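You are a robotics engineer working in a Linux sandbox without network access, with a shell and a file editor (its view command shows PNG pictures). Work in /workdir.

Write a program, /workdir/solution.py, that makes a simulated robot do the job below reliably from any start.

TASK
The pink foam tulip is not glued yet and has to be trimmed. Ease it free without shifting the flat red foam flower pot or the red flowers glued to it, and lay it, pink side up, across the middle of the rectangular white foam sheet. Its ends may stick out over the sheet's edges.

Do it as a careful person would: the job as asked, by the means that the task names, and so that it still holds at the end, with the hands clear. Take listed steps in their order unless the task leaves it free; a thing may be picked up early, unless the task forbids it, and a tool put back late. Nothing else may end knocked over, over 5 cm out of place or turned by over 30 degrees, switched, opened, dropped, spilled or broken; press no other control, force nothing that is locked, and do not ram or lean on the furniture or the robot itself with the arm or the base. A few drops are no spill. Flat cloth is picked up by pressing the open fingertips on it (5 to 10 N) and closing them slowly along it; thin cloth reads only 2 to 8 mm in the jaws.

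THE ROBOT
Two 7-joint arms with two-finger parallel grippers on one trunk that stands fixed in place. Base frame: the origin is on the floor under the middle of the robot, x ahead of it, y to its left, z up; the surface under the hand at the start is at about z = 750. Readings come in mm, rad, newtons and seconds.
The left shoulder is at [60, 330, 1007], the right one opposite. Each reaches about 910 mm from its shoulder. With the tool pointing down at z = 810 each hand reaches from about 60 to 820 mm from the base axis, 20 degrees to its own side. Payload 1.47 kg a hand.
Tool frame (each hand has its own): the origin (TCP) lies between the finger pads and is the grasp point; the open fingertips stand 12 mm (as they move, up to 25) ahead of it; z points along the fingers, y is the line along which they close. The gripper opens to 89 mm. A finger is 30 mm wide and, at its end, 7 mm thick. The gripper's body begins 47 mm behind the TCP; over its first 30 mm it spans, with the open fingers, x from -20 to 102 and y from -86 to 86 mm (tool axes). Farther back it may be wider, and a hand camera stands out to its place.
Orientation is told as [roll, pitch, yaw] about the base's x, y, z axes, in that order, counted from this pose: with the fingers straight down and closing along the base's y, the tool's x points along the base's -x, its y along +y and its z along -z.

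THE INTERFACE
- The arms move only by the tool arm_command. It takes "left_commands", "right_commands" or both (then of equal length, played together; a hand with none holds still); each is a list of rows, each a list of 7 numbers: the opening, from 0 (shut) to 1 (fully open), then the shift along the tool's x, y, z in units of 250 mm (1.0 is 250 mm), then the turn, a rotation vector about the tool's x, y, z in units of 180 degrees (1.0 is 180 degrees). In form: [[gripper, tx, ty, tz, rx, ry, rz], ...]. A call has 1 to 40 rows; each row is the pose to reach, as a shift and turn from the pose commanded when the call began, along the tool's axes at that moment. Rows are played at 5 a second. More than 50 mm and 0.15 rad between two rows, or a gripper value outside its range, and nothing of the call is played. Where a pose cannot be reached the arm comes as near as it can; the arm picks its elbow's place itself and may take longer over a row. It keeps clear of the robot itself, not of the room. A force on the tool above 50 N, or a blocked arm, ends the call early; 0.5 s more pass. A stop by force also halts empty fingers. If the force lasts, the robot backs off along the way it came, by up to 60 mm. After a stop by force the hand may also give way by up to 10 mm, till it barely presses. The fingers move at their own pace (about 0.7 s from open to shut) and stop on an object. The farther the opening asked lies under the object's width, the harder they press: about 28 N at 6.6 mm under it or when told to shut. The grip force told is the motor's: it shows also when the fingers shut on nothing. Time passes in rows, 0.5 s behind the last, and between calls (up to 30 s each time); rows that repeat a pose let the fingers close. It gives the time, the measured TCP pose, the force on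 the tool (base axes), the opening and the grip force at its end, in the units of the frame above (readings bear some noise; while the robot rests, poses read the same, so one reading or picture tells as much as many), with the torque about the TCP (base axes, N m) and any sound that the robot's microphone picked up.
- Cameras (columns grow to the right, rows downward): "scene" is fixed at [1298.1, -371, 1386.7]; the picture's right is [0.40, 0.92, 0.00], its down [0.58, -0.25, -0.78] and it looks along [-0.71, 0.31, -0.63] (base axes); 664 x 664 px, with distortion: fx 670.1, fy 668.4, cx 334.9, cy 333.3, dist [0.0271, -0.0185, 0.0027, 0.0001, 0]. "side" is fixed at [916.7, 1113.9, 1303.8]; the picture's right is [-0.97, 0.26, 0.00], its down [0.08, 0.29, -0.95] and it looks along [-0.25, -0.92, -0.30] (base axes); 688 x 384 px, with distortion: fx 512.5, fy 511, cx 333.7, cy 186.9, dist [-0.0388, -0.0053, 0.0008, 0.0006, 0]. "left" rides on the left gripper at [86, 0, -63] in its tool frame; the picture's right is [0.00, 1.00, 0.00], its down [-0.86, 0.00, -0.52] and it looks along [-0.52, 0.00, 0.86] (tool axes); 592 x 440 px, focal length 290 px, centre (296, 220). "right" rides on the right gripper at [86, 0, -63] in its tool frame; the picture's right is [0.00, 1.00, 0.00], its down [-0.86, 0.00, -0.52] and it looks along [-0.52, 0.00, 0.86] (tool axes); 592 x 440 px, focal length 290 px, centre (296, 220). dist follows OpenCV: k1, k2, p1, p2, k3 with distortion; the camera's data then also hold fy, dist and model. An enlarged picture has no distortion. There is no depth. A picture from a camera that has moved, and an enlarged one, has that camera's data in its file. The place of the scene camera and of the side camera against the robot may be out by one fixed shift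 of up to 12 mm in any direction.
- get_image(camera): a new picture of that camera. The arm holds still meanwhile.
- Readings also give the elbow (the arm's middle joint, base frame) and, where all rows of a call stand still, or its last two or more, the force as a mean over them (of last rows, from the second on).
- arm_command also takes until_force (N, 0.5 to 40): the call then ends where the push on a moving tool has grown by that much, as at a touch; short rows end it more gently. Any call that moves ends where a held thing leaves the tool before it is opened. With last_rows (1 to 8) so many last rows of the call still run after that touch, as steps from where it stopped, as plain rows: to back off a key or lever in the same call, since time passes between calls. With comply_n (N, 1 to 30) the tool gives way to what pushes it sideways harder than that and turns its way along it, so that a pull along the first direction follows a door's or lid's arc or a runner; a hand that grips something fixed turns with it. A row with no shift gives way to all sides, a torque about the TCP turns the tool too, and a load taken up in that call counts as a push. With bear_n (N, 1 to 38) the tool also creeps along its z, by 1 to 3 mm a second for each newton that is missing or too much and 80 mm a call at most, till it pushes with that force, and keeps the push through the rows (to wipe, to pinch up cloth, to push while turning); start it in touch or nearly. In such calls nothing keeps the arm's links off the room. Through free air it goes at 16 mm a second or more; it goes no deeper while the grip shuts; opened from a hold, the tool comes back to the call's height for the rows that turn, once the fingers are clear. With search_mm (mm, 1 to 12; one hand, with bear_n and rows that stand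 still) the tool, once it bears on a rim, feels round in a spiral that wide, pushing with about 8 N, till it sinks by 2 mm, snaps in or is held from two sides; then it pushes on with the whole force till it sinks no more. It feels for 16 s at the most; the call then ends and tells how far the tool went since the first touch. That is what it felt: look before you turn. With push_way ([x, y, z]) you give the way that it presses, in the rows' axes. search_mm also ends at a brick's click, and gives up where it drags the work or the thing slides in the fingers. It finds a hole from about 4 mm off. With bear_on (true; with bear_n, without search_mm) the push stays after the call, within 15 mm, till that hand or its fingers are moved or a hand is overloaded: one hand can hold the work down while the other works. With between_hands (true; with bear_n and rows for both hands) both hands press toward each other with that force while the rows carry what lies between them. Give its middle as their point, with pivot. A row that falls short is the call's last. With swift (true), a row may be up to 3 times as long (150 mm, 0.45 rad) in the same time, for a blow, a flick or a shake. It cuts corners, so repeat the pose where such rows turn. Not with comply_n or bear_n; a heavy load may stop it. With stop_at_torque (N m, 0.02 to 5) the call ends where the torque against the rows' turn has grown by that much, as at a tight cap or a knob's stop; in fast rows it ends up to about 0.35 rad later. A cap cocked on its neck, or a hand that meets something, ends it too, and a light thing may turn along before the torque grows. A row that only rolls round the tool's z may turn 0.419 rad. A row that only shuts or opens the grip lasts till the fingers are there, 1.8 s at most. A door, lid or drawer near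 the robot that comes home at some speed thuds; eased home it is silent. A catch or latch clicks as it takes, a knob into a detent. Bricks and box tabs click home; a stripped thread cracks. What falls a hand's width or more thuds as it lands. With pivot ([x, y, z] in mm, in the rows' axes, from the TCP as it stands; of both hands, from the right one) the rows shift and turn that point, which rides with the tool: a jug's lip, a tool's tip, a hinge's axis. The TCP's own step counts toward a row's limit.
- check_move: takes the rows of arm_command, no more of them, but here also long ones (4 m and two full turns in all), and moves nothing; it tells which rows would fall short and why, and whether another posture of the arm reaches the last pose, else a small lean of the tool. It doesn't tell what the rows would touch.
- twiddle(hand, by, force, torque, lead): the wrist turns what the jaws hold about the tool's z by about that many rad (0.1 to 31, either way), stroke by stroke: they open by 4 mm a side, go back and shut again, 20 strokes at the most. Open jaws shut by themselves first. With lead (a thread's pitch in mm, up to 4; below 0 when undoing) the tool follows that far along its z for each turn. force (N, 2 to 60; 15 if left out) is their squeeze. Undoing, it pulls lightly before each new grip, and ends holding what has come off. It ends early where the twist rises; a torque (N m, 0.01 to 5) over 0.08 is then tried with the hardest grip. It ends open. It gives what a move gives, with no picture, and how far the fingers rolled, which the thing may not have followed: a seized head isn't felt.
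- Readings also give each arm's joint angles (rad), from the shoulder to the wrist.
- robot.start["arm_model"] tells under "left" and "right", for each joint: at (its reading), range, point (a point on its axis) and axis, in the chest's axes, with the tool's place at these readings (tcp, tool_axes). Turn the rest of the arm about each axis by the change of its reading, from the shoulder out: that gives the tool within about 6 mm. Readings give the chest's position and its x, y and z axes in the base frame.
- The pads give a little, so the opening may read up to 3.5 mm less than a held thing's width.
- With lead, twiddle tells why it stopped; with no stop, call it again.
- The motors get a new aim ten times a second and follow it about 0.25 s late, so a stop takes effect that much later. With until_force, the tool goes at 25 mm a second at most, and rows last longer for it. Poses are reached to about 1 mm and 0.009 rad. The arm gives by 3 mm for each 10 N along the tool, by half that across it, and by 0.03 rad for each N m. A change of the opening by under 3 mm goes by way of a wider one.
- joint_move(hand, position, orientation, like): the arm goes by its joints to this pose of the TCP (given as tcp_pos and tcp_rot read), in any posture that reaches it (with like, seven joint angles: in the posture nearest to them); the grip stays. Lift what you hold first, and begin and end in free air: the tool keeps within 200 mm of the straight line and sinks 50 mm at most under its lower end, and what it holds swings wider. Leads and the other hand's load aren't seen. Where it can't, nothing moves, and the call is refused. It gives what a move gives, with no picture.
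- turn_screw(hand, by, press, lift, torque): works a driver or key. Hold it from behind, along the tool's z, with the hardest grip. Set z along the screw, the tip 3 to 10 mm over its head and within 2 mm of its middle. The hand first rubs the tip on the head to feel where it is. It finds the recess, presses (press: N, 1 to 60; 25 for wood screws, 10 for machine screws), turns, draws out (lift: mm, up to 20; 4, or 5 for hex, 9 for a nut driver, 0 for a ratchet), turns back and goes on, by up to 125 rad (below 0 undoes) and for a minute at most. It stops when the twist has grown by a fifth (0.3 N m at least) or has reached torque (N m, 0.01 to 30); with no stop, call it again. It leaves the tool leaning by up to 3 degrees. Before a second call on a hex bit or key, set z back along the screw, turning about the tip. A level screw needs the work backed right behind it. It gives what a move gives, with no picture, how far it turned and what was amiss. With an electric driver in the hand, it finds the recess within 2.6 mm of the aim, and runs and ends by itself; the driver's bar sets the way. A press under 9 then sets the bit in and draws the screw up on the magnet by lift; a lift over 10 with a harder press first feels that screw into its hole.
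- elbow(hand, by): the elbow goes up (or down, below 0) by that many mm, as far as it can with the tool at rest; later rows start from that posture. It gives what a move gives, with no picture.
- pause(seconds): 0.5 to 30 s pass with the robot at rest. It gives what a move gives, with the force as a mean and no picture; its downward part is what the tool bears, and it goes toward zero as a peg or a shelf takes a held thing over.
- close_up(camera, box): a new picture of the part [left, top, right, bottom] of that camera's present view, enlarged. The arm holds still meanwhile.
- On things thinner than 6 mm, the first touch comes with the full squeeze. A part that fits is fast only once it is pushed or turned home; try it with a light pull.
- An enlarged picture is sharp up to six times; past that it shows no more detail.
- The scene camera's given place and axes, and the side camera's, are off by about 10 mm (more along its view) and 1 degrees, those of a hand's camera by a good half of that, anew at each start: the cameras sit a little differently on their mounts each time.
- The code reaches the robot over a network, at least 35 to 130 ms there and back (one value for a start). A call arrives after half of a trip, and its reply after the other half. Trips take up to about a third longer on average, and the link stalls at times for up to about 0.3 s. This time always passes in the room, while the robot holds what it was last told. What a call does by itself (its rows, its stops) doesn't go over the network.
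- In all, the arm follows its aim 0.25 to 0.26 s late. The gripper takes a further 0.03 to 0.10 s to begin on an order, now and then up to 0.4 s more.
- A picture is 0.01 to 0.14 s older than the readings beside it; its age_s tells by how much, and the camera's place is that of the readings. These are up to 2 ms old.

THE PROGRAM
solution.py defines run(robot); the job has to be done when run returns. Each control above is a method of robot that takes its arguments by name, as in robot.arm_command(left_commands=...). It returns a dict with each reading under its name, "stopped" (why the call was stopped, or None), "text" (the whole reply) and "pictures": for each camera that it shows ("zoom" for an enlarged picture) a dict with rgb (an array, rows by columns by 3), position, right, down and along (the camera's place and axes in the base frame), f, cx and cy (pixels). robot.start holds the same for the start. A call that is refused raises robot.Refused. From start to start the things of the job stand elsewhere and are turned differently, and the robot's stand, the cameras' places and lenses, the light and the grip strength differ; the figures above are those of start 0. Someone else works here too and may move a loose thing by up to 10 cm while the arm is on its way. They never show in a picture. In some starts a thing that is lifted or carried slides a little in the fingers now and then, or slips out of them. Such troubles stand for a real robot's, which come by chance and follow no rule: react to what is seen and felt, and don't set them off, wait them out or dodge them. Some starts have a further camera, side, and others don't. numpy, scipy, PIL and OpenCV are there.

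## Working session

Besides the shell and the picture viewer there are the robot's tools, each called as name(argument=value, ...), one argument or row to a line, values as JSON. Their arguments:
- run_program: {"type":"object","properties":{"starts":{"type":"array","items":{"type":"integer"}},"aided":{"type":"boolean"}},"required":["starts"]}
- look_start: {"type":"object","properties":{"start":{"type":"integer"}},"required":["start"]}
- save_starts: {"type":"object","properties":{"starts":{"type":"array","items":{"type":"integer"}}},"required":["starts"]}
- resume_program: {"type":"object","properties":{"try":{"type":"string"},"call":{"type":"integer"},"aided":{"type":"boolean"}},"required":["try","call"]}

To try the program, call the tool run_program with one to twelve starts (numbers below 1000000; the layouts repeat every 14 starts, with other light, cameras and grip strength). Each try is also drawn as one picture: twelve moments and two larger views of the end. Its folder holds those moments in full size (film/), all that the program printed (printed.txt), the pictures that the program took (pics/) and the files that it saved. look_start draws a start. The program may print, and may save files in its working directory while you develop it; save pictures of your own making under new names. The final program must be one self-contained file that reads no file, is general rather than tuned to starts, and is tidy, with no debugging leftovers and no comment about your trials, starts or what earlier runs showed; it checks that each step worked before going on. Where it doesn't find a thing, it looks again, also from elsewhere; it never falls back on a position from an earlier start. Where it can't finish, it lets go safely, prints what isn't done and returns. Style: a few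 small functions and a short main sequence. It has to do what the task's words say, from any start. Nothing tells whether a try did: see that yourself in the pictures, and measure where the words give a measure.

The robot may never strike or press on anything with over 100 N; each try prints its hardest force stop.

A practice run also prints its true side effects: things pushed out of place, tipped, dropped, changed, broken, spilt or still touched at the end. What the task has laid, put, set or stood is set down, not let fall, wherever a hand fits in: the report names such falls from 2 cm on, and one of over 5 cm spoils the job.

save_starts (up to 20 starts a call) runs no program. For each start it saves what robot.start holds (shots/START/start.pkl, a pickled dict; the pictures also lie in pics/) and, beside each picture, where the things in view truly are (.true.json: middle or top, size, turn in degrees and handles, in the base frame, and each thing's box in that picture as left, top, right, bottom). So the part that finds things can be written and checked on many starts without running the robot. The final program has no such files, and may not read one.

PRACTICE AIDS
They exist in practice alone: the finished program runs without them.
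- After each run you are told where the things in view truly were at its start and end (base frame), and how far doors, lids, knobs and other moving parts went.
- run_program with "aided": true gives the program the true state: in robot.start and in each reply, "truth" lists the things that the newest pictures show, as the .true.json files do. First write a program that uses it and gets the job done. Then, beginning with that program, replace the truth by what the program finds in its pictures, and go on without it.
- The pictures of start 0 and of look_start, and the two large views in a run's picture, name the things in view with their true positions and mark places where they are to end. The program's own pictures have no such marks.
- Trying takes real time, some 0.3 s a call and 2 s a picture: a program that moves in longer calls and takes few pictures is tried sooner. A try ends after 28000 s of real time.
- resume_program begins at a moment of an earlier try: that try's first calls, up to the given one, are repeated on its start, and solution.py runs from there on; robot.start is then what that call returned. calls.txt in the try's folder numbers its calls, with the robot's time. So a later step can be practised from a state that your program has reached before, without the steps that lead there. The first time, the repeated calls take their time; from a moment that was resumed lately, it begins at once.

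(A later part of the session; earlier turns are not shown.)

run_program(
  starts=[100,101,102,103,104,105,106,107,108,109,110,111],
)

```text
start 100: the program ran to its end; ended at 106 s after 77 calls; force stops 0; side effects: none; picture: runs/019_start100/film.png
truly, at the start (base frame, mm): foam tulip middle [771.0, -145.0, 807.0], turned 90.0 degrees; small foam sheet middle [329.0, 223.0, 756.0], turned 171.0 degrees; foam flower pot middle [961.0, -183.0, 801.0], turned 90.0 degrees; foam offcut middle [629.0, 201.0, 819.0], turned 96.0 degrees; foam flower middle [759.0, -195.0, 791.0], turned 90.0 degrees; foam flower middle [756.0, -117.0, 791.0], turned 90.0 degrees; foam offcut middle [654.0, 179.0, 810.0], turned 144.0 degrees; foam flower middle [761.0, -273.0, 791.0], turned 90.0 degrees; foam offcut middle [642.0, 267.0, 786.0], turned 65.0 degrees; foam offcut middle [628.0, 83.0, 789.0], turned 3.0 degrees; foam offcut middle [672.0, 79.0, 823.0], turned 94.0 degrees; foam bar middle [681.0, 278.0, 795.0], turned 29.0 degrees; foam scrap middle [689.0, 257.0, 793.0], turned 102.0 degrees; foam offcut middle [728.0, 207.0, 828.0], turned 121.0 degrees; foam flower middle [785.0, -66.0, 791.0], turned 90.0 degrees; foam offcut middle [681.0, 72.0, 806.0], turned 67.0 degrees
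truly, at the end (base frame, mm): foam tulip middle [313.0, 233.0, 769.0], turned 177.0 degrees; small foam sheet middle [329.0, 223.0, 756.0], turned 171.0 degrees; foam flower pot middle [961.0, -183.0, 801.0], turned 90.0 degrees; pot of red poster paint middle [300.0, 660.0, 771.0], turned 90.0 degrees; foam sheet offcut middle [624.0, 432.0, 766.0], turned 102.0 degrees; foam offcut middle [629.0, 201.0, 819.0], turned 96.0 degrees; foam offcut middle [642.0, 267.0, 786.0], turned 65.0 degrees; wooden box lid middle [650.0, -576.0, 819.0], turned to -0.0 degrees (shut 0.0, open 100.0); scrap tub middle [340.0, -810.0, 785.0], turned 90.0 degrees; foam bar middle [681.0, 278.0, 795.0], turned 29.0 degrees; wooden box middle [650.0, -576.0, 781.0], turned 85.0 degrees; foam offcut middle [654.0, 179.0, 810.0], turned 144.0 degrees; foam scrap middle [689.0, 257.0, 793.0], turned 102.0 degrees
truly, parts that move: wooden box lid turns from 0 (shut) to 100 (open) degrees: -0 at the start, -0 to -0 on the way, -0 at the end
Done: the tulip lies pink side up, 17 mm from the sheet's middle.

start 101: the program ran to its end; ended at 97 s after 76 calls; force stops 0; side effects: none; picture: runs/019_start101/film.png
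truly, at the start (base frame, mm): foam tulip middle [771.0, -95.0, 807.0], turned 90.0 degrees; small foam sheet middle [345.0, -14.0, 756.0], turned -20.0 degrees; foam flower pot middle [961.0, -133.0, 801.0], turned 90.0 degrees; foam offcut middle [628.0, 133.0, 789.0], turned 3.0 degrees; foam offcut middle [629.0, 251.0, 819.0], turned 96.0 degrees; foam offcut middle [672.0, 129.0, 823.0], turned 94.0 degrees; foam flower middle [759.0, -145.0, 791.0], turned 90.0 degrees; foam flower middle [761.0, -223.0, 791.0], turned 90.0 degrees; foam offcut middle [654.0, 229.0, 810.0], turned 144.0 degrees; foam offcut middle [681.0, 122.0, 806.0], turned 67.0 degrees; foam flower middle [756.0, -67.0, 791.0], turned 90.0 degrees; foam flower middle [805.0, -263.0, 791.0], turned 90.0 degrees
truly, at the end (base frame, mm): foam tulip middle [337.0, -18.0, 769.0], turned 166.0 degrees; small foam sheet middle [345.0, -14.0, 756.0], turned -20.0 degrees; foam flower pot middle [961.0, -133.0, 801.0], turned 90.0 degrees; foam offcut middle [628.0, 133.0, 789.0], turned 3.0 degrees; foam offcut middle [629.0, 251.0, 819.0], turned 96.0 degrees; foam offcut middle [672.0, 129.0, 823.0], turned 94.0 degrees; foam offcut middle [654.0, 229.0, 810.0], turned 144.0 degrees; scrap tub middle [340.0, -760.0, 785.0], turned 90.0 degrees; foam offcut middle [681.0, 122.0, 806.0], turned 67.0 degrees; wooden box lid middle [650.0, -526.0, 819.0], turned to -0.0 degrees (shut 0.0, open 100.0); foam offcut middle [642.0, 317.0, 786.0], turned 65.0 degrees; wooden box middle [650.0, -526.0, 781.0], turned 85.0 degrees; foam offcut middle [728.0, 257.0, 828.0], turned 121.0 degrees; foam bar middle [681.0, 328.0, 795.0], turned 29.0 degrees; foam scrap middle [689.0, 307.0, 793.0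], turned 102.0 degrees
truly, parts that move: wooden box lid turns from 0 (shut) to 100 (open) degrees: -0 at the start, -0 to -0 on the way, -0 at the end
Done: the tulip lies pink side up, 4 mm from the sheet's middle.

start 102: the program ran to its end; ended at 106 s after 78 calls; force stops 0; side effects: none; picture: runs/019_start102/film.png
truly, at the start (base frame, mm): foam tulip middle [771.0, -145.0, 807.0], turned 90.0 degrees; small foam sheet middle [390.0, 128.0, 756.0], turned 174.0 degrees; foam flower pot middle [961.0, -183.0, 801.0], turned 90.0 degrees; foam flower middle [759.0, -195.0, 791.0], turned 90.0 degrees; foam flower middle [756.0, -117.0, 791.0], turned 90.0 degrees; foam flower middle [761.0, -273.0, 791.0], turned 90.0 degrees; foam offcut middle [629.0, 201.0, 819.0], turned 96.0 degrees; foam offcut middle [628.0, 83.0, 789.0], turned 3.0 degrees; foam offcut middle [654.0, 179.0, 810.0], turned 144.0 degrees; foam offcut middle [672.0, 79.0, 823.0], turned 94.0 degrees; foam flower middle [785.0, -66.0, 791.0], turned 90.0 degrees; foam offcut middle [681.0, 72.0, 806.0], turned 67.0 degrees; foam flower middle [805.0, -313.0, 791.0], turned 90.0 degrees; foam offcut middle [642.0, 267.0, 786.0], turned 65.0 degrees; foam offcut middle [728.0, 207.0, 828.0], turned 121.0 degrees
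truly, at the end (base frame, mm): foam tulip middle [385.0, 124.0, 769.0], turned 180.0 degrees; small foam sheet middle [390.0, 128.0, 756.0], turned 174.0 degrees; foam flower pot middle [961.0, -183.0, 801.0], turned 90.0 degrees; foam offcut middle [629.0, 201.0, 819.0], turned 96.0 degrees; foam offcut middle [642.0, 267.0, 786.0], turned 65.0 degrees; foam offcut middle [654.0, 179.0, 810.0], turned 144.0 degrees; foam bar middle [681.0, 278.0, 795.0], turned 29.0 degrees; foam scrap middle [689.0, 257.0, 793.0], turned 102.0 degrees; foam offcut middle [628.0, 83.0, 789.0], turned 3.0 degrees; foam sheet offcut middle [624.0, 432.0, 766.0], turned 102.0 degrees; foam offcut middle [728.0, 207.0, 828.0], turned 121.0 degrees; foam offcut middle [672.0, 79.0, 823.0], turned 94.0 degrees; wooden box lid middle [650.0, -576.0, 819.0], turned to -0.0 degrees (shut 0.0, open 100.0); foam offcut middle [730.0, 188.0, 806.0], turned 101.0 degrees; foam offcut middle [681.0, 72.0, 806.0], turned 67.0 degrees; scrap tub middle [340.0, -810.0, 785.0], turned 90.0 degrees
truly, parts that move: wooden box lid turns from 0 (shut) to 100 (open) degrees: -0 at the start, -0 to -0 on the way, -0 at the end
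Done: the tulip lies pink side up, 3 mm from the sheet's middle.

start 103: the program ran to its end; ended at 103 s after 77 calls; force stops 0; side effects: none; picture: runs/019_start103/film.png
truly, at the start (base frame, mm): foam tulip middle [771.0, -95.0, 807.0], turned 90.0 degrees; small foam sheet middle [364.0, 189.0, 756.0], turned 1.0 degrees; foam flower pot middle [961.0, -133.0, 801.0], turned 90.0 degrees; wooden box lid middle [650.0, -526.0, 819.0], turned to -0.0 degrees (shut 0.0, open 100.0); scrap tub middle [340.0, -760.0, 785.0], turned 90.0 degrees; foam offcut middle [629.0, 251.0, 819.0], turned 96.0 degrees; pencil middle [450.0, -840.0, 754.0], turned 96.0 degrees; wooden box middle [650.0, -526.0, 781.0], turned 85.0 degrees; foam offcut middle [654.0, 229.0, 810.0], turned 144.0 degrees; foam offcut middle [628.0, 133.0, 789.0], turned 3.0 degrees; foam offcut middle [672.0, 129.0, 823.0], turned 94.0 degrees; foam offcut middle [642.0, 317.0, 786.0], turned 65.0 degrees; foam offcut middle [681.0, 122.0, 806.0], turned 67.0 degrees; foam bar middle [681.0, 328.0, 795.0], turned 29.0 degrees; foam offcut middle [728.0, 257.0, 828.0], turned 121.0 degrees; foam scrap middle [689.0, 307.0, 793.0], turned 102.0 degrees
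truly, at the end (base frame, mm): foam tulip middle [361.0, 196.0, 769.0], turned -174.0 degrees; small foam sheet middle [364.0, 189.0, 756.0], turned 1.0 degrees; foam flower pot middle [961.0, -133.0, 801.0], turned 90.0 degrees; foam offcut middle [629.0, 251.0, 819.0], turned 96.0 degrees; foam offcut middle [642.0, 317.0, 786.0], turned 65.0 degrees; foam offcut middle [654.0, 229.0, 810.0], turned 144.0 degrees; foam bar middle [681.0, 328.0, 795.0], turned 29.0 degrees; scrap tub middle [340.0, -760.0, 785.0], turned 90.0 degrees; foam sheet offcut middle [624.0, 482.0, 766.0], turned 102.0 degrees; foam scrap middle [689.0, 307.0, 793.0], turned 102.0 degrees; foam offcut middle [628.0, 133.0, 789.0], turned 3.0 degrees; wooden box lid middle [650.0, -526.0, 819.0], turned to -0.0 degrees (shut 0.0, open 100.0); foam offcut middle [728.0, 257.0, 828.0], turned 121.0 degrees; foam offcut middle [672.0, 129.0, 823.0], turned 94.0 degrees; foam offcut middle [730.0, 238.0, 806.0], turned 101.0 degrees; wooden box middle [650.0, -526.0, 781.0], turned 85.0 degrees
truly, parts that move: wooden box lid turns from 0 (shut) to 100 (open) degrees: -0 at the start, -0 to -0 on the way, -0 at the end
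Done: the tulip lies pink side up, 18 mm from the sheet's middle.

start 104: the program ran to its end; ended at 193 s after 152 calls; force stops 0; side effects: none; picture: runs/019_start104/film.png
truly, at the start (base frame, mm): foam tulip middle [771.0, -45.0, 807.0], turned 90.0 degrees; small foam sheet middle [375.0, -47.0, 757.0], turned -57.0 degrees; foam flower pot middle [961.0, -83.0, 801.0], turned 90.0 degrees; foam offcut middle [628.0, 183.0, 789.0], turned 3.0 degrees; foam offcut middle [672.0, 179.0, 823.0], turned 94.0 degrees; foam offcut middle [629.0, 301.0, 819.0], turned 96.0 degrees; foam offcut middle [681.0, 172.0, 806.0], turned 67.0 degrees; foam offcut middle [654.0, 279.0, 810.0], turned 144.0 degrees; foam flower middle [785.0, 34.0, 791.0], turned 90.0 degrees; foam flower middle [756.0, -17.0, 791.0], turned 90.0 degrees; foam offcut middle [728.0, 307.0, 828.0], turned 121.0 degrees; foam leaf middle [747.0, 117.0, 785.0], turned 126.0 degrees; foam offcut middle [642.0, 367.0, 786.0], turned 65.0 degrees; foam offcut middle [730.0, 288.0, 806.0], turned 101.0 degrees; foam leaf middle [756.0, 210.0, 786.0], turned 177.0 degrees; wooden box lid middle [650.0, -476.0, 819.0], turned to -0.0 degrees (shut 0.0, open 100.0)
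truly, at the end (base frame, mm): foam tulip middle [354.0, -58.0, 770.0], turned -145.0 degrees; small foam sheet middle [375.0, -46.0, 757.0], turned -57.0 degrees; foam flower pot middle [952.0, -81.0, 801.0], turned 90.0 degrees; foam offcut middle [628.0, 183.0, 789.0], turned 3.0 degrees; scrap tub middle [340.0, -710.0, 785.0], turned 90.0 degrees; foam offcut middle [672.0, 179.0, 823.0], turned 94.0 degrees; foam offcut middle [629.0, 301.0, 819.0], turned 96.0 degrees; foam offcut middle [681.0, 172.0, 806.0], turned 67.0 degrees; foam offcut middle [654.0, 279.0, 810.0], turned 144.0 degrees; wooden box lid middle [650.0, -476.0, 819.0], turned to -0.0 degrees (shut 0.0, open 100.0); foam flower middle [747.0, -15.0, 791.0], turned 90.0 degrees; foam flower middle [776.0, 36.0, 791.0], turned 90.0 degrees; foam flower middle [750.0, -93.0, 791.0], turned 90.0 degrees; wooden box middle [650.0, -476.0, 781.0], turned 85.0 degrees; pencil middle [450.0, -790.0, 754.0], turned 96.0 degrees; foam leaf middle [747.0, 117.0, 785.0], turned 126.0 degrees
truly, parts that move: wooden box lid turns from 0 (shut) to 100 (open) degrees: -0 at the start, -0 to -0 on the way, -0 at the end
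Setback: the pot began to follow the tulip.
Setback: the tulip slipped out of the fingers.
Done: the tulip lies pink side up, 5 mm from the sheet's middle.

start 105: the program ran to its end; ended at 103 s after 76 calls; force stops 0; side effects: none; picture: runs/019_start105/film.png
truly, at the start (base frame, mm): foam tulip middle [771.0, -145.0, 807.0], turned 90.0 degrees; small foam sheet middle [398.0, -21.0, 757.0], turned -42.0 degrees; foam flower pot middle [961.0, -183.0, 801.0], turned 90.0 degrees; foam offcut middle [629.0, 201.0, 819.0], turned 96.0 degrees; foam offcut middle [628.0, 83.0, 789.0], turned 3.0 degrees; foam offcut middle [672.0, 79.0, 823.0], turned 94.0 degrees; foam offcut middle [654.0, 179.0, 810.0], turned 144.0 degrees; foam flower middle [759.0, -195.0, 791.0], turned 90.0 degrees; foam flower middle [761.0, -273.0, 791.0], turned 90.0 degrees; foam offcut middle [681.0, 72.0, 806.0], turned 67.0 degrees; foam flower middle [756.0, -117.0, 791.0], turned 90.0 degrees; foam offcut middle [642.0, 267.0, 786.0], turned 65.0 degrees; foam offcut middle [728.0, 207.0, 828.0], turned 121.0 degrees; foam flower middle [805.0, -313.0, 791.0], turned 90.0 degrees; foam bar middle [681.0, 278.0, 795.0], turned 29.0 degrees
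truly, at the end (base frame, mm): foam tulip middle [392.0, -13.0, 770.0], turned 161.0 degrees; small foam sheet middle [398.0, -21.0, 757.0], turned -42.0 degrees; foam flower pot middle [961.0, -183.0, 801.0], turned 90.0 degrees; foam offcut middle [629.0, 201.0, 819.0], turned 96.0 degrees; foam offcut middle [628.0, 83.0, 789.0], turned 3.0 degrees; foam offcut middle [654.0, 179.0, 810.0], turned 144.0 degrees; foam offcut middle [672.0, 79.0, 823.0], turned 94.0 degrees; foam offcut middle [681.0, 72.0, 806.0], turned 67.0 degrees; foam offcut middle [642.0, 267.0, 786.0], turned 65.0 degrees; foam offcut middle [728.0, 207.0, 828.0], turned 121.0 degrees; foam bar middle [681.0, 278.0, 795.0], turned 29.0 degrees; foam scrap middle [689.0, 257.0, 793.0], turned 102.0 degrees; foam offcut middle [730.0, 188.0, 806.0], turned 101.0 degrees; wooden box lid middle [650.0, -576.0, 819.0], turned to -0.0 degrees (shut 0.0, open 100.0); foam offcut middle [742.0, 198.0, 790.0], turned 55.0 degrees; scrap tub middle [340.0, -810.0, 785.0], turned 90.0 degrees
truly, parts that move: wooden box lid turns from 0 (shut) to 100 (open) degrees: -0 at the start, -0 to -0 on the way, -0 at the end
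Done: the tulip lies pink side up, 12 mm from the sheet's middle.

start 106: the program ran to its end; ended at 106 s after 78 calls; force stops 0; side effects: none; picture: runs/019_start106/film.png
truly, at the start (base frame, mm): foam tulip middle [771.0, -95.0, 807.0], turned 90.0 degrees; small foam sheet middle [361.0, -66.0, 756.0], turned -5.0 degrees; foam flower pot middle [961.0, -133.0, 801.0], turned 90.0 degrees; foam offcut middle [628.0, 133.0, 789.0], turned 3.0 degrees; foam offcut middle [672.0, 129.0, 823.0], turned 94.0 degrees; foam offcut middle [629.0, 251.0, 819.0], turned 96.0 degrees; foam offcut middle [681.0, 122.0, 806.0], turned 67.0 degrees; foam offcut middle [654.0, 229.0, 810.0], turned 144.0 degrees; foam flower middle [761.0, -223.0, 791.0], turned 90.0 degrees; foam flower middle [759.0, -145.0, 791.0], turned 90.0 degrees; wooden box lid middle [650.0, -526.0, 819.0], turned to -0.0 degrees (shut 0.0, open 100.0)
truly, at the end (base frame, mm): foam tulip middle [363.0, -75.0, 769.0], turned -180.0 degrees; small foam sheet middle [362.0, -66.0, 756.0], turned -5.0 degrees; foam flower pot middle [961.0, -133.0, 801.0], turned 90.0 degrees; foam offcut middle [628.0, 133.0, 789.0], turned 3.0 degrees; foam offcut middle [672.0, 129.0, 823.0], turned 94.0 degrees; foam offcut middle [629.0, 251.0, 819.0], turned 96.0 degrees; foam offcut middle [681.0, 122.0, 806.0], turned 67.0 degrees; foam offcut middle [654.0, 229.0, 810.0], turned 144.0 degrees; scrap tub middle [340.0, -760.0, 785.0], turned 90.0 degrees; wooden box lid middle [650.0, -526.0, 819.0], turned to -0.0 degrees (shut 0.0, open 100.0); foam flower middle [756.0, -67.0, 791.0], turned 90.0 degrees; foam flower middle [785.0, -16.0, 791.0], turned 90.0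 degrees; foam offcut middle [642.0, 317.0, 786.0], turned 65.0 degrees; wooden box middle [650.0, -526.0, 781.0], turned 85.0 degrees; foam offcut middle [728.0, 257.0, 828.0], turned 121.0 degrees; foam leaf middle [747.0, 67.0, 785.0], turned 126.0 degrees
truly, parts that move: wooden box lid turns from 0 (shut) to 100 (open) degrees: -0 at the start, -0 to -0 on the way, -0 at the end
Done: the tulip lies pink side up, 13 mm from the sheet's middle.

start 107: the program ran to its end; ended at 103 s after 78 calls; force stops 0; side effects: none; picture: runs/019_start107/film.png
truly, at the start (base frame, mm): foam tulip middle [771.0, -95.0, 807.0], turned 90.0 degrees; small foam sheet middle [354.0, 104.0, 756.0], turned 90.0 degrees; foam flower pot middle [961.0, -133.0, 801.0], turned 90.0 degrees; foam offcut middle [629.0, 251.0, 819.0], turned 96.0 degrees; foam offcut middle [628.0, 133.0, 789.0], turned 3.0 degrees; foam offcut middle [672.0, 129.0, 823.0], turned 94.0 degrees; foam offcut middle [654.0, 229.0, 810.0], turned 144.0 degrees; foam flower middle [759.0, -145.0, 791.0], turned 90.0 degrees; foam offcut middle [681.0, 122.0, 806.0], turned 67.0 degrees; foam flower middle [761.0, -223.0, 791.0], turned 90.0 degrees; foam flower middle [756.0, -67.0, 791.0], turned 90.0 degrees; foam offcut middle [642.0, 317.0, 786.0], turned 65.0 degrees; foam offcut middle [728.0, 257.0, 828.0], turned 121.0 degrees; foam offcut middle [730.0, 238.0, 806.0], turned 101.0 degrees; foam scrap middle [689.0, 307.0, 793.0], turned 102.0 degrees; foam bar middle [681.0, 328.0, 795.0], turned 29.0 degrees
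truly, at the end (base frame, mm): foam tulip middle [347.0, 100.0, 769.0], turned -174.0 degrees; small foam sheet middle [354.0, 104.0, 756.0], turned 90.0 degrees; foam flower pot middle [961.0, -133.0, 801.0], turned 90.0 degrees; foam offcut middle [629.0, 251.0, 819.0], turned 96.0 degrees; foam offcut middle [654.0, 229.0, 810.0], turned 144.0 degrees; foam offcut middle [628.0, 133.0, 789.0], turned 3.0 degrees; foam offcut middle [642.0, 317.0, 786.0], turned 65.0 degrees; foam offcut middle [672.0, 129.0, 823.0], turned 94.0 degrees; scrap tub middle [340.0, -760.0, 785.0], turned 90.0 degrees; foam bar middle [681.0, 328.0, 795.0], turned 29.0 degrees; wooden box lid middle [650.0, -526.0, 819.0], turned to -0.0 degrees (shut 0.0, open 100.0); foam scrap middle [689.0, 307.0, 793.0], turned 102.0 degrees; foam offcut middle [681.0, 122.0, 806.0], turned 67.0 degrees; foam offcut middle [728.0, 257.0, 828.0], turned 121.0 degrees; foam offcut middle [730.0, 238.0, 806.0], turned 101.0 degrees; wooden box middle [650.0, -526.0, 781.0], turned 85.0 degrees
truly, parts that move: wooden box lid turns from 0 (shut) to 100 (open) degrees: -0 at the start, -0 to -0 on the way, -0 at the end
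Done: the tulip lies pink side up, 7 mm from the sheet's middle.

start 108: the program ran to its end; ended at 99 s after 77 calls; force stops 0; side effects: none; picture: runs/019_start108/film.png
truly, at the start (base frame, mm): foam tulip middle [771.0, -95.0, 807.0], turned 90.0 degrees; small foam sheet middle [366.0, 118.0, 756.0], turned -95.0 degrees; foam flower pot middle [961.0, -133.0, 801.0], turned 90.0 degrees; foam offcut middle [629.0, 251.0, 819.0], turned 96.0 degrees; foam offcut middle [628.0, 133.0, 789.0], turned 3.0 degrees; foam offcut middle [654.0, 229.0, 810.0], turned 144.0 degrees; foam offcut middle [672.0, 129.0, 823.0], turned 94.0 degrees; foam offcut middle [681.0, 122.0, 806.0], turned 67.0 degrees; foam offcut middle [642.0, 317.0, 786.0], turned 65.0 degrees; foam offcut middle [728.0, 257.0, 828.0], turned 121.0 degrees; foam bar middle [681.0, 328.0, 795.0], turned 29.0 degrees; foam scrap middle [689.0, 307.0, 793.0], turned 102.0 degrees; foam offcut middle [730.0, 238.0, 806.0], turned 101.0 degrees; foam offcut middle [742.0, 248.0, 790.0], turned 55.0 degrees; foam leaf middle [756.0, 160.0, 786.0], turned 177.0 degrees; foam leaf middle [747.0, 67.0, 785.0], turned 126.0 degrees
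truly, at the end (base frame, mm): foam tulip middle [357.0, 123.0, 769.0], turned 180.0 degrees; small foam sheet middle [366.0, 118.0, 756.0], turned -95.0 degrees; foam flower pot middle [961.0, -133.0, 801.0], turned 90.0 degrees; foam offcut middle [629.0, 251.0, 819.0], turned 96.0 degrees; foam offcut middle [654.0, 229.0, 810.0], turned 144.0 degrees; foam offcut middle [642.0, 317.0, 786.0], turned 65.0 degrees; foam offcut middle [628.0, 133.0, 789.0], turned 3.0 degrees; scrap tub middle [340.0, -760.0, 785.0], turned 90.0 degrees; foam bar middle [681.0, 328.0, 795.0], turned 29.0 degrees; foam offcut middle [672.0, 129.0, 823.0], turned 94.0 degrees; foam scrap middle [689.0, 307.0, 793.0], turned 102.0 degrees; wooden box lid middle [650.0, -526.0, 819.0], turned to -0.0 degrees (shut 0.0, open 100.0); foam offcut middle [728.0, 257.0, 828.0], turned 121.0 degrees; foam offcut middle [681.0, 122.0, 806.0], turned 67.0 degrees; foam sheet offcut middle [624.0, 482.0, 766.0], turned 102.0 degrees; foam offcut middle [730.0, 238.0, 806.0], turned 101.0 degrees
truly, parts that move: wooden box lid turns from 0 (shut) to 100 (open) degrees: -0 at the start, -0 to -0 on the way, -0 at the end
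Done: the tulip lies pink side up, 10 mm from the sheet's middle.

start 109: the program ran to its end; ended at 97 s after 72 calls; force stops 0; side effects: none; picture: runs/019_start109/film.png
truly, at the start (base frame, mm): foam tulip middle [771.0, -45.0, 807.0], turned 90.0 degrees; small foam sheet middle [340.0, 212.0, 756.0], turned -15.0 degrees; foam flower pot middle [961.0, -83.0, 801.0], turned 90.0 degrees; foam flower middle [759.0, -95.0, 791.0], turned 90.0 degrees; foam flower middle [761.0, -173.0, 791.0], turned 90.0 degrees; foam flower middle [756.0, -17.0, 791.0], turned 90.0 degrees; foam flower middle [805.0, -213.0, 791.0], turned 90.0 degrees; foam flower middle [785.0, 34.0, 791.0], turned 90.0 degrees; foam offcut middle [629.0, 301.0, 819.0], turned 96.0 degrees; foam offcut middle [628.0, 183.0, 789.0], turned 3.0 degrees; foam offcut middle [672.0, 179.0, 823.0], turned 94.0 degrees; wooden box lid middle [650.0, -476.0, 819.0], turned to -0.0 degrees (shut 0.0, open 100.0); foam offcut middle [654.0, 279.0, 810.0], turned 144.0 degrees; foam offcut middle [681.0, 172.0, 806.0], turned 67.0 degrees; wooden box middle [650.0, -476.0, 781.0], turned 85.0 degrees
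truly, at the end (base frame, mm): foam tulip middle [333.0, 213.0, 769.0], turned 170.0 degrees; small foam sheet middle [340.0, 212.0, 756.0], turned -15.0 degrees; foam flower pot middle [960.0, -83.0, 801.0], turned 90.0 degrees; foam offcut middle [629.0, 301.0, 819.0], turned 96.0 degrees; scrap tub middle [340.0, -710.0, 785.0], turned 90.0 degrees; foam offcut middle [642.0, 367.0, 786.0], turned 65.0 degrees; foam offcut middle [654.0, 279.0, 810.0], turned 144.0 degrees; foam offcut middle [628.0, 183.0, 789.0], turned 3.0 degrees; foam bar middle [681.0, 378.0, 795.0], turned 29.0 degrees; wooden box lid middle [650.0, -476.0, 819.0], turned to -0.0 degrees (shut 0.0, open 100.0); foam scrap middle [689.0, 357.0, 793.0], turned 102.0 degrees; foam offcut middle [672.0, 179.0, 823.0], turned 94.0 degrees; foam sheet offcut middle [624.0, 532.0, 766.0], turned 102.0 degrees; foam offcut middle [728.0, 307.0, 828.0], turned 121.0 degrees; wooden box middle [650.0, -476.0, 781.0], turned 85.0 degrees; pencil middle [450.0, -790.0, 754.0], turned 96.0 degrees
truly, parts that move: wooden box lid turns from 0 (shut) to 100 (open) degrees: -0 at the start, -0 to -0 on the way, -0 at the end
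Done: the tulip lies pink side up, 3 mm from the sheet's middle.

start 110: the program ran to its end; ended at 102 s after 73 calls; force stops 0; side effects: none; picture: runs/019_start110/film.png
truly, at the start (base frame, mm): foam tulip middle [821.0, -95.0, 807.0], turned 90.0 degrees; small foam sheet middle [372.0, 4.0, 756.0], turned -167.0 degrees; foam flower pot middle [1011.0, -133.0, 801.0], turned 90.0 degrees; foam offcut middle [679.0, 251.0, 819.0], turned 96.0 degrees; foam offcut middle [678.0, 133.0, 789.0], turned 3.0 degrees; foam offcut middle [722.0, 129.0, 823.0], turned 94.0 degrees; foam offcut middle [704.0, 229.0, 810.0], turned 144.0 degrees; foam offcut middle [731.0, 122.0, 806.0], turned 67.0 degrees; foam offcut middle [692.0, 317.0, 786.0], turned 65.0 degrees; foam offcut middle [778.0, 257.0, 828.0], turned 121.0 degrees; foam bar middle [731.0, 328.0, 795.0], turned 29.0 degrees; foam scrap middle [739.0, 307.0, 793.0], turned 102.0 degrees; foam offcut middle [780.0, 238.0, 806.0], turned 101.0 degrees; foam offcut middle [792.0, 248.0, 790.0], turned 55.0 degrees; foam flower middle [835.0, -16.0, 791.0], turned 90.0 degrees; foam leaf middle [806.0, 160.0, 786.0], turned 177.0 degrees
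truly, at the end (base frame, mm): foam tulip middle [367.0, -1.0, 769.0], turned -162.0 degrees; small foam sheet middle [372.0, 4.0, 756.0], turned -167.0 degrees; foam flower pot middle [1011.0, -134.0, 801.0], turned 90.0 degrees; foam offcut middle [679.0, 251.0, 819.0], turned 96.0 degrees; foam offcut middle [678.0, 133.0, 789.0], turned 3.0 degrees; scrap tub middle [390.0, -760.0, 785.0], turned 90.0 degrees; foam offcut middle [722.0, 129.0, 823.0], turned 94.0 degrees; foam offcut middle [704.0, 229.0, 810.0], turned 144.0 degrees; foam offcut middle [731.0, 122.0, 806.0], turned 67.0 degrees; foam offcut middle [692.0, 317.0, 786.0], turned 65.0 degrees; wooden box lid middle [700.0, -526.0, 819.0], turned to -0.0 degrees (shut 0.0, open 100.0)
truly, parts that move: wooden box lid turns from 0 (shut) to 100 (open) degrees: -0 at the start, -0 to -0 on the way, -0 at the end
Done: the tulip lies pink side up, 9 mm from the sheet's middle.

start 111: the program ran to its end; ended at 110 s after 75 calls; force stops 0; side effects: none; picture: runs/019_start111/film.png
truly, at the start (base frame, mm): foam tulip middle [771.0, -95.0, 807.0], turned 90.0 degrees; small foam sheet middle [347.0, 242.0, 756.0], turned 84.0 degrees; foam flower pot middle [961.0, -134.0, 801.0], turned 90.0 degrees; wooden box lid middle [650.0, -526.0, 819.0], turned to -0.0 degrees (shut 0.0, open 100.0); scrap tub middle [340.0, -760.0, 785.0], turned 90.0 degrees; wooden box middle [650.0, -526.0, 781.0], turned 85.0 degrees; foam offcut middle [629.0, 251.0, 819.0], turned 96.0 degrees; pencil middle [450.0, -840.0, 754.0], turned 96.0 degrees; foam offcut middle [654.0, 228.0, 810.0], turned 144.0 degrees; foam offcut middle [628.0, 133.0, 789.0], turned 2.0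 degrees; foam offcut middle [672.0, 128.0, 823.0], turned 94.0 degrees; foam offcut middle [642.0, 317.0, 786.0], turned 65.0 degrees; foam offcut middle [681.0, 122.0, 806.0], turned 67.0 degrees; foam offcut middle [728.0, 257.0, 828.0], turned 121.0 degrees; foam bar middle [681.0, 328.0, 795.0], turned 29.0 degrees; foam scrap middle [690.0, 307.0, 793.0], turned 102.0 degrees
truly, at the end (base frame, mm): foam tulip middle [337.0, 241.0, 769.0], turned -179.0 degrees; small foam sheet middle [347.0, 242.0, 756.0], turned 84.0 degrees; foam flower pot middle [961.0, -133.0, 801.0], turned 90.0 degrees; foam offcut middle [629.0, 251.0, 819.0], turned 96.0 degrees; foam offcut middle [642.0, 317.0, 786.0], turned 65.0 degrees; scrap tub middle [340.0, -760.0, 785.0], turned 90.0 degrees; foam sheet offcut middle [624.0, 481.0, 766.0], turned 102.0 degrees; foam offcut middle [654.0, 228.0, 810.0], turned 144.0 degrees; wooden box lid middle [650.0, -526.0, 819.0], turned to -0.0 degrees (shut 0.0, open 100.0); foam bar middle [681.0, 328.0, 795.0], turned 29.0 degrees; foam scrap middle [690.0, 307.0, 793.0], turned 102.0 degrees; wooden box middle [650.0, -526.0, 781.0], turned 85.0 degrees; foam offcut middle [628.0, 133.0, 789.0], turned 2.0 degrees; foam offcut middle [728.0, 257.0, 828.0], turned 121.0 degrees
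truly, parts that move: wooden box lid turns from 0 (shut) to 100 (open) degrees: -0 at the start, -0 to -0 on the way, -0 at the end
Done: the tulip lies pink side up, 6 mm from the sheet's middle.
```

View /workdir/runs/019_start104/film.png

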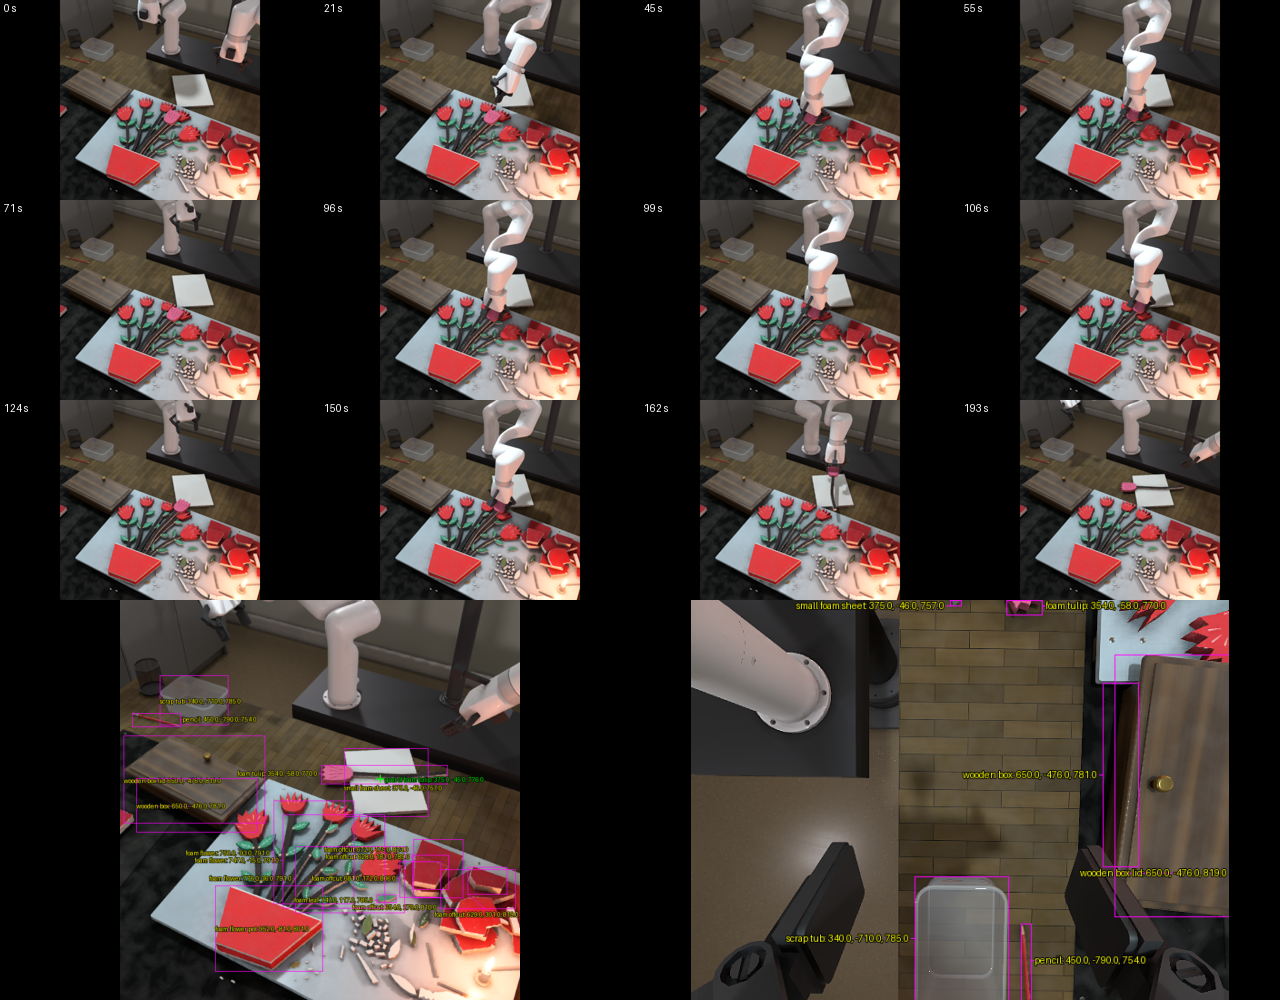

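```bash
cd /workdir && cut -c1-200 runs/019_start104/calls.txt | head -160; ls runs/019_start104/pics | grep png | tr '\n' ' '
```

```text
1 2.2 s joint_move
2 4.4 s joint_move
3 4.5 s get_image
4 5.1 s check_move
5 7.9 s arm_command
6 8.0 s get_image
7 8.8 s get_image
8 9.0 s check_move
9 11.1 s arm_command
10 11.2 s get_image
11 11.4 s check_move
12 13.3 s arm_command
13 13.4 s get_image
14 13.6 s check_move
15 14.9 s arm_command
16 15.0 s get_image
17 15.2 s check_move
18 18.6 s arm_command
19 18.7 s get_image
20 20.6 s arm_command
21 20.6 s check_move
22 22.2 s arm_command
23 28.4 s arm_command
24 33.7 s arm_command
25 35.3 s arm_command
26 37.1 s arm_command
27 37.1 s check_move
28 38.3 s arm_command
29 38.4 s get_image
30 44.9 s arm_command
31 46.1 s arm_command
32 47.5 s arm_command
33 48.7 s arm_command
34 49.9 s arm_command
35 50.0 s get_image
36 51.3 s arm_command
37 51.4 s get_image
38 53.0 s arm_command
39 53.1 s get_image
40 54.9 s arm_command
41 54.9 s get_image
42 56.5 s arm_command
43 57.6 s arm_command
44 59.0 s arm_command
45 61.2 s arm_command
46 62.6 s arm_command
47 65.8 s joint_move
48 66.6 s joint_move
49 66.7 s get_image
50 67.3 s check_move
51 70.1 s arm_command
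52 70.2 s get_image
53 70.8 s get_image
54 71.0 s check_move
55 73.2 s arm_command
56 73.3 s get_image
57 73.5 s check_move
58 75.7 s arm_command
59 75.8 s get_image
60 76.0 s check_move
61 77.2 s arm_command
62 77.4 s get_image
63 77.6 s check_move
64 81.0 s arm_command
65 81.1 s get_image
66 82.6 s arm_command
67 82.7 s check_move
68 84.4 s arm_command
69 84.5 s get_image
70 90.8 s arm_command
71 92.0 s arm_command
72 93.3 s arm_command
73 94.7 s arm_command
74 95.9 s arm_command
75 96.0 s get_image
76 97.3 s arm_command
77 97.4 s get_image
78 99.0 s arm_command
79 99.1 s get_image
80 100.6 s arm_command
81 100.7 s get_image
82 102.2 s arm_command
83 102.3 s get_image
84 103.9 s arm_command
85 104.0 s get_image
86 105.5 s arm_command
87 105.6 s get_image
88 107.2 s arm_command
89 107.3 s get_image
90 108.8 s arm_command
91 111.0 s arm_command
92 112.6 s arm_command
93 114.6 s arm_command
94 116.0 s arm_command
95 119.0 s joint_move
96 119.9 s joint_move
97 119.9 s get_image
98 120.6 s check_move
99 123.5 s arm_command
100 123.6 s get_image
101 124.3 s get_image
102 124.6 s check_move
103 126.3 s arm_command
104 126.4 s get_image
105 126.6 s check_move
106 129.3 s arm_command
107 129.4 s get_image
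108 129.6 s check_move
109 131.6 s arm_command
110 131.7 s get_image
111 131.9 s check_move
112 135.4 s arm_command
113 135.5 s get_image
114 137.0 s arm_command
115 137.1 s check_move
116 138.8 s arm_command
117 138.9 s get_image
118 145.2 s arm_command
119 146.4 s arm_command
120 147.8 s arm_command
121 149.2 s arm_command
122 150.3 s arm_command
123 150.4 s get_image
124 151.8 s arm_command
125 151.8 s get_image
126 153.1 s arm_command
127 153.2 s get_image
128 154.8 s arm_command
129 157.1 s arm_command
130 160.5 s arm_command
131 162.1 s arm_command
132 163.6 s arm_command
133 165.2 s arm_command
134 166.8 s arm_command
135 168.0 s arm_command
136 168.0 s check_move
137 171.8 s arm_command
138 171.8 s get_image
139 173.7 s arm_command
140 173.8 s check_move
141 175.1 s arm_command
142 175.2 s get_image
143 178.9 s arm_command
144 181.3 s arm_command
145 182.5 s arm_command
146 183.9 s arm_command
147 186.5 s arm_command
148 187.8 s arm_command
149 191.4 s joint_move
150 191.5 s check_move
151 192.9 s arm_command
152 193.0 s get_image
000_left.png 000_right.png 000_scene.png 000_side.png 003_scene.png 006_right.png 007_scene.png 010_right.png 013_right.png 017_right.png 020_right.png 033_right.png 040_scene.png 042_scene.png 044_scene.png 046_scene.png 056_scene.png 059_right.png 060_scene.png 063_right.png 066_right.png 070_right.png 074_right.png 078_right.png 086_scene.png 088_scene.png 090_scene.png 092_scene.png 094_scene.png 096_scene.png 098_scene.png 100_scene.png 109_scene.png 112_right.png 113_scene.png 116_right.png 119_right.png 123_right.png 126_right.png 131_right.png 138_scene.png 140_scene.png 142_scene.png 155_left.png 159_left.png 171_left.png 
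```

```bash
cd /workdir && cp dev/main.py dev/main_v019.py && cat dev/main.py dev/wrap.py > solution.py
```

```text
(no output)
```

run_program(
  starts=[104,100,103],
  aided=true,
)

```text
start 104: the program ran to its end; ended at 103 s after 78 calls; force stops 0; side effects: none; picture: runs/020_start104/film.png
truly, at the start (base frame, mm): foam tulip middle [771.0, -45.0, 807.0], turned 90.0 degrees; small foam sheet middle [375.0, -47.0, 757.0], turned -57.0 degrees; foam flower pot middle [961.0, -83.0, 801.0], turned 90.0 degrees; foam offcut middle [628.0, 183.0, 789.0], turned 3.0 degrees; foam offcut middle [672.0, 179.0, 823.0], turned 94.0 degrees; foam offcut middle [629.0, 301.0, 819.0], turned 96.0 degrees; foam offcut middle [681.0, 172.0, 806.0], turned 67.0 degrees; foam offcut middle [654.0, 279.0, 810.0], turned 144.0 degrees; foam flower middle [785.0, 34.0, 791.0], turned 90.0 degrees; foam flower middle [756.0, -17.0, 791.0], turned 90.0 degrees; foam offcut middle [728.0, 307.0, 828.0], turned 121.0 degrees; foam leaf middle [747.0, 117.0, 785.0], turned 126.0 degrees; foam offcut middle [642.0, 367.0, 786.0], turned 65.0 degrees; foam offcut middle [730.0, 288.0, 806.0], turned 101.0 degrees; foam leaf middle [756.0, 210.0, 786.0], turned 177.0 degrees; wooden box lid middle [650.0, -476.0, 819.0], turned to -0.0 degrees (shut 0.0, open 100.0)
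truly, at the end (base frame, mm): foam tulip middle [360.0, -52.0, 770.0], turned -148.0 degrees; small foam sheet middle [375.0, -47.0, 757.0], turned -57.0 degrees; foam flower pot middle [961.0, -83.0, 801.0], turned 90.0 degrees; foam offcut middle [628.0, 183.0, 789.0], turned 3.0 degrees; scrap tub middle [340.0, -710.0, 785.0], turned 90.0 degrees; foam offcut middle [672.0, 179.0, 823.0], turned 94.0 degrees; foam offcut middle [629.0, 301.0, 819.0], turned 96.0 degrees; foam offcut middle [681.0, 172.0, 806.0], turned 67.0 degrees; foam offcut middle [654.0, 279.0, 810.0], turned 144.0 degrees; wooden box lid middle [650.0, -476.0, 819.0], turned to -0.0 degrees (shut 0.0, open 100.0); foam flower middle [756.0, -17.0, 791.0], turned 90.0 degrees; foam flower middle [785.0, 34.0, 791.0], turned 90.0 degrees; wooden box middle [650.0, -476.0, 781.0], turned 85.0 degrees; foam flower middle [759.0, -95.0, 791.0], turned 90.0 degrees; pencil middle [450.0, -790.0, 754.0], turned 96.0 degrees; foam leaf middle [747.0, 117.0, 785.0], turned 126.0 degrees
truly, parts that move: wooden box lid turns from 0 (shut) to 100 (open) degrees: -0 at the start, -0 to -0 on the way, -0 at the end
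Done: the tulip lies pink side up, 3 mm from the sheet's middle.

start 100: the program ran to its end; ended at 106 s after 77 calls; force stops 0; side effects: none; picture: runs/020_start100/film.png
truly, at the start (base frame, mm): foam tulip middle [771.0, -145.0, 807.0], turned 90.0 degrees; small foam sheet middle [329.0, 223.0, 756.0], turned 171.0 degrees; foam flower pot middle [961.0, -183.0, 801.0], turned 90.0 degrees; foam offcut middle [629.0, 201.0, 819.0], turned 96.0 degrees; foam flower middle [759.0, -195.0, 791.0], turned 90.0 degrees; foam flower middle [756.0, -117.0, 791.0], turned 90.0 degrees; foam offcut middle [654.0, 179.0, 810.0], turned 144.0 degrees; foam flower middle [761.0, -273.0, 791.0], turned 90.0 degrees; foam offcut middle [642.0, 267.0, 786.0], turned 65.0 degrees; foam offcut middle [628.0, 83.0, 789.0], turned 3.0 degrees; foam offcut middle [672.0, 79.0, 823.0], turned 94.0 degrees; foam bar middle [681.0, 278.0, 795.0], turned 29.0 degrees; foam scrap middle [689.0, 257.0, 793.0], turned 102.0 degrees; foam offcut middle [728.0, 207.0, 828.0], turned 121.0 degrees; foam flower middle [785.0, -66.0, 791.0], turned 90.0 degrees; foam offcut middle [681.0, 72.0, 806.0], turned 67.0 degrees
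truly, at the end (base frame, mm): foam tulip middle [311.0, 235.0, 769.0], turned 177.0 degrees; small foam sheet middle [329.0, 223.0, 756.0], turned 171.0 degrees; foam flower pot middle [961.0, -183.0, 801.0], turned 90.0 degrees; pot of red poster paint middle [300.0, 660.0, 771.0], turned 90.0 degrees; foam sheet offcut middle [624.0, 432.0, 766.0], turned 102.0 degrees; foam offcut middle [629.0, 201.0, 819.0], turned 96.0 degrees; wooden box lid middle [650.0, -576.0, 819.0], turned to -0.0 degrees (shut 0.0, open 100.0); foam offcut middle [642.0, 267.0, 786.0], turned 65.0 degrees; scrap tub middle [340.0, -810.0, 785.0], turned 90.0 degrees; foam bar middle [681.0, 278.0, 795.0], turned 29.0 degrees; wooden box middle [650.0, -576.0, 781.0], turned 85.0 degrees; foam offcut middle [654.0, 179.0, 810.0], turned 144.0 degrees; foam scrap middle [689.0, 257.0, 793.0], turned 102.0 degrees
truly, parts that move: wooden box lid turns from 0 (shut) to 100 (open) degrees: -0 at the start, -0 to -0 on the way, -0 at the end
Done: the tulip lies pink side up, 20 mm from the sheet's middle.

start 103: the program ran to its end; ended at 103 s after 77 calls; force stops 0; side effects: none; picture: runs/020_start103/film.png
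truly, at the start (base frame, mm): foam tulip middle [771.0, -95.0, 807.0], turned 90.0 degrees; small foam sheet middle [364.0, 189.0, 756.0], turned 1.0 degrees; foam flower pot middle [961.0, -133.0, 801.0], turned 90.0 degrees; wooden box lid middle [650.0, -526.0, 819.0], turned to -0.0 degrees (shut 0.0, open 100.0); scrap tub middle [340.0, -760.0, 785.0], turned 90.0 degrees; foam offcut middle [629.0, 251.0, 819.0], turned 96.0 degrees; pencil middle [450.0, -840.0, 754.0], turned 96.0 degrees; wooden box middle [650.0, -526.0, 781.0], turned 85.0 degrees; foam offcut middle [654.0, 229.0, 810.0], turned 144.0 degrees; foam offcut middle [628.0, 133.0, 789.0], turned 3.0 degrees; foam offcut middle [672.0, 129.0, 823.0], turned 94.0 degrees; foam offcut middle [642.0, 317.0, 786.0], turned 65.0 degrees; foam offcut middle [681.0, 122.0, 806.0], turned 67.0 degrees; foam bar middle [681.0, 328.0, 795.0], turned 29.0 degrees; foam offcut middle [728.0, 257.0, 828.0], turned 121.0 degrees; foam scrap middle [689.0, 307.0, 793.0], turned 102.0 degrees
truly, at the end (base frame, mm): foam tulip middle [360.0, 191.0, 769.0], turned -173.0 degrees; small foam sheet middle [364.0, 189.0, 756.0], turned 1.0 degrees; foam flower pot middle [961.0, -133.0, 801.0], turned 90.0 degrees; foam offcut middle [629.0, 251.0, 819.0], turned 96.0 degrees; foam offcut middle [642.0, 317.0, 786.0], turned 65.0 degrees; foam offcut middle [654.0, 229.0, 810.0], turned 144.0 degrees; foam bar middle [681.0, 328.0, 795.0], turned 29.0 degrees; scrap tub middle [340.0, -760.0, 785.0], turned 90.0 degrees; foam sheet offcut middle [624.0, 482.0, 766.0], turned 102.0 degrees; foam scrap middle [689.0, 307.0, 793.0], turned 102.0 degrees; foam offcut middle [628.0, 133.0, 789.0], turned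 3.0 degrees; wooden box lid middle [650.0, -526.0, 819.0], turned to -0.0 degrees (shut 0.0, open 100.0); foam offcut middle [728.0, 257.0, 828.0], turned 121.0 degrees; foam offcut middle [672.0, 129.0, 823.0], turned 94.0 degrees; foam offcut middle [730.0, 238.0, 806.0], turned 101.0 degrees; wooden box middle [650.0, -526.0, 781.0], turned 85.0 degrees
truly, parts that move: wooden box lid turns from 0 (shut) to 100 (open) degrees: -0 at the start, -0 to -0 on the way, -0 at the end
Done: the tulip lies pink side up, 13 mm from the sheet's middle.
```

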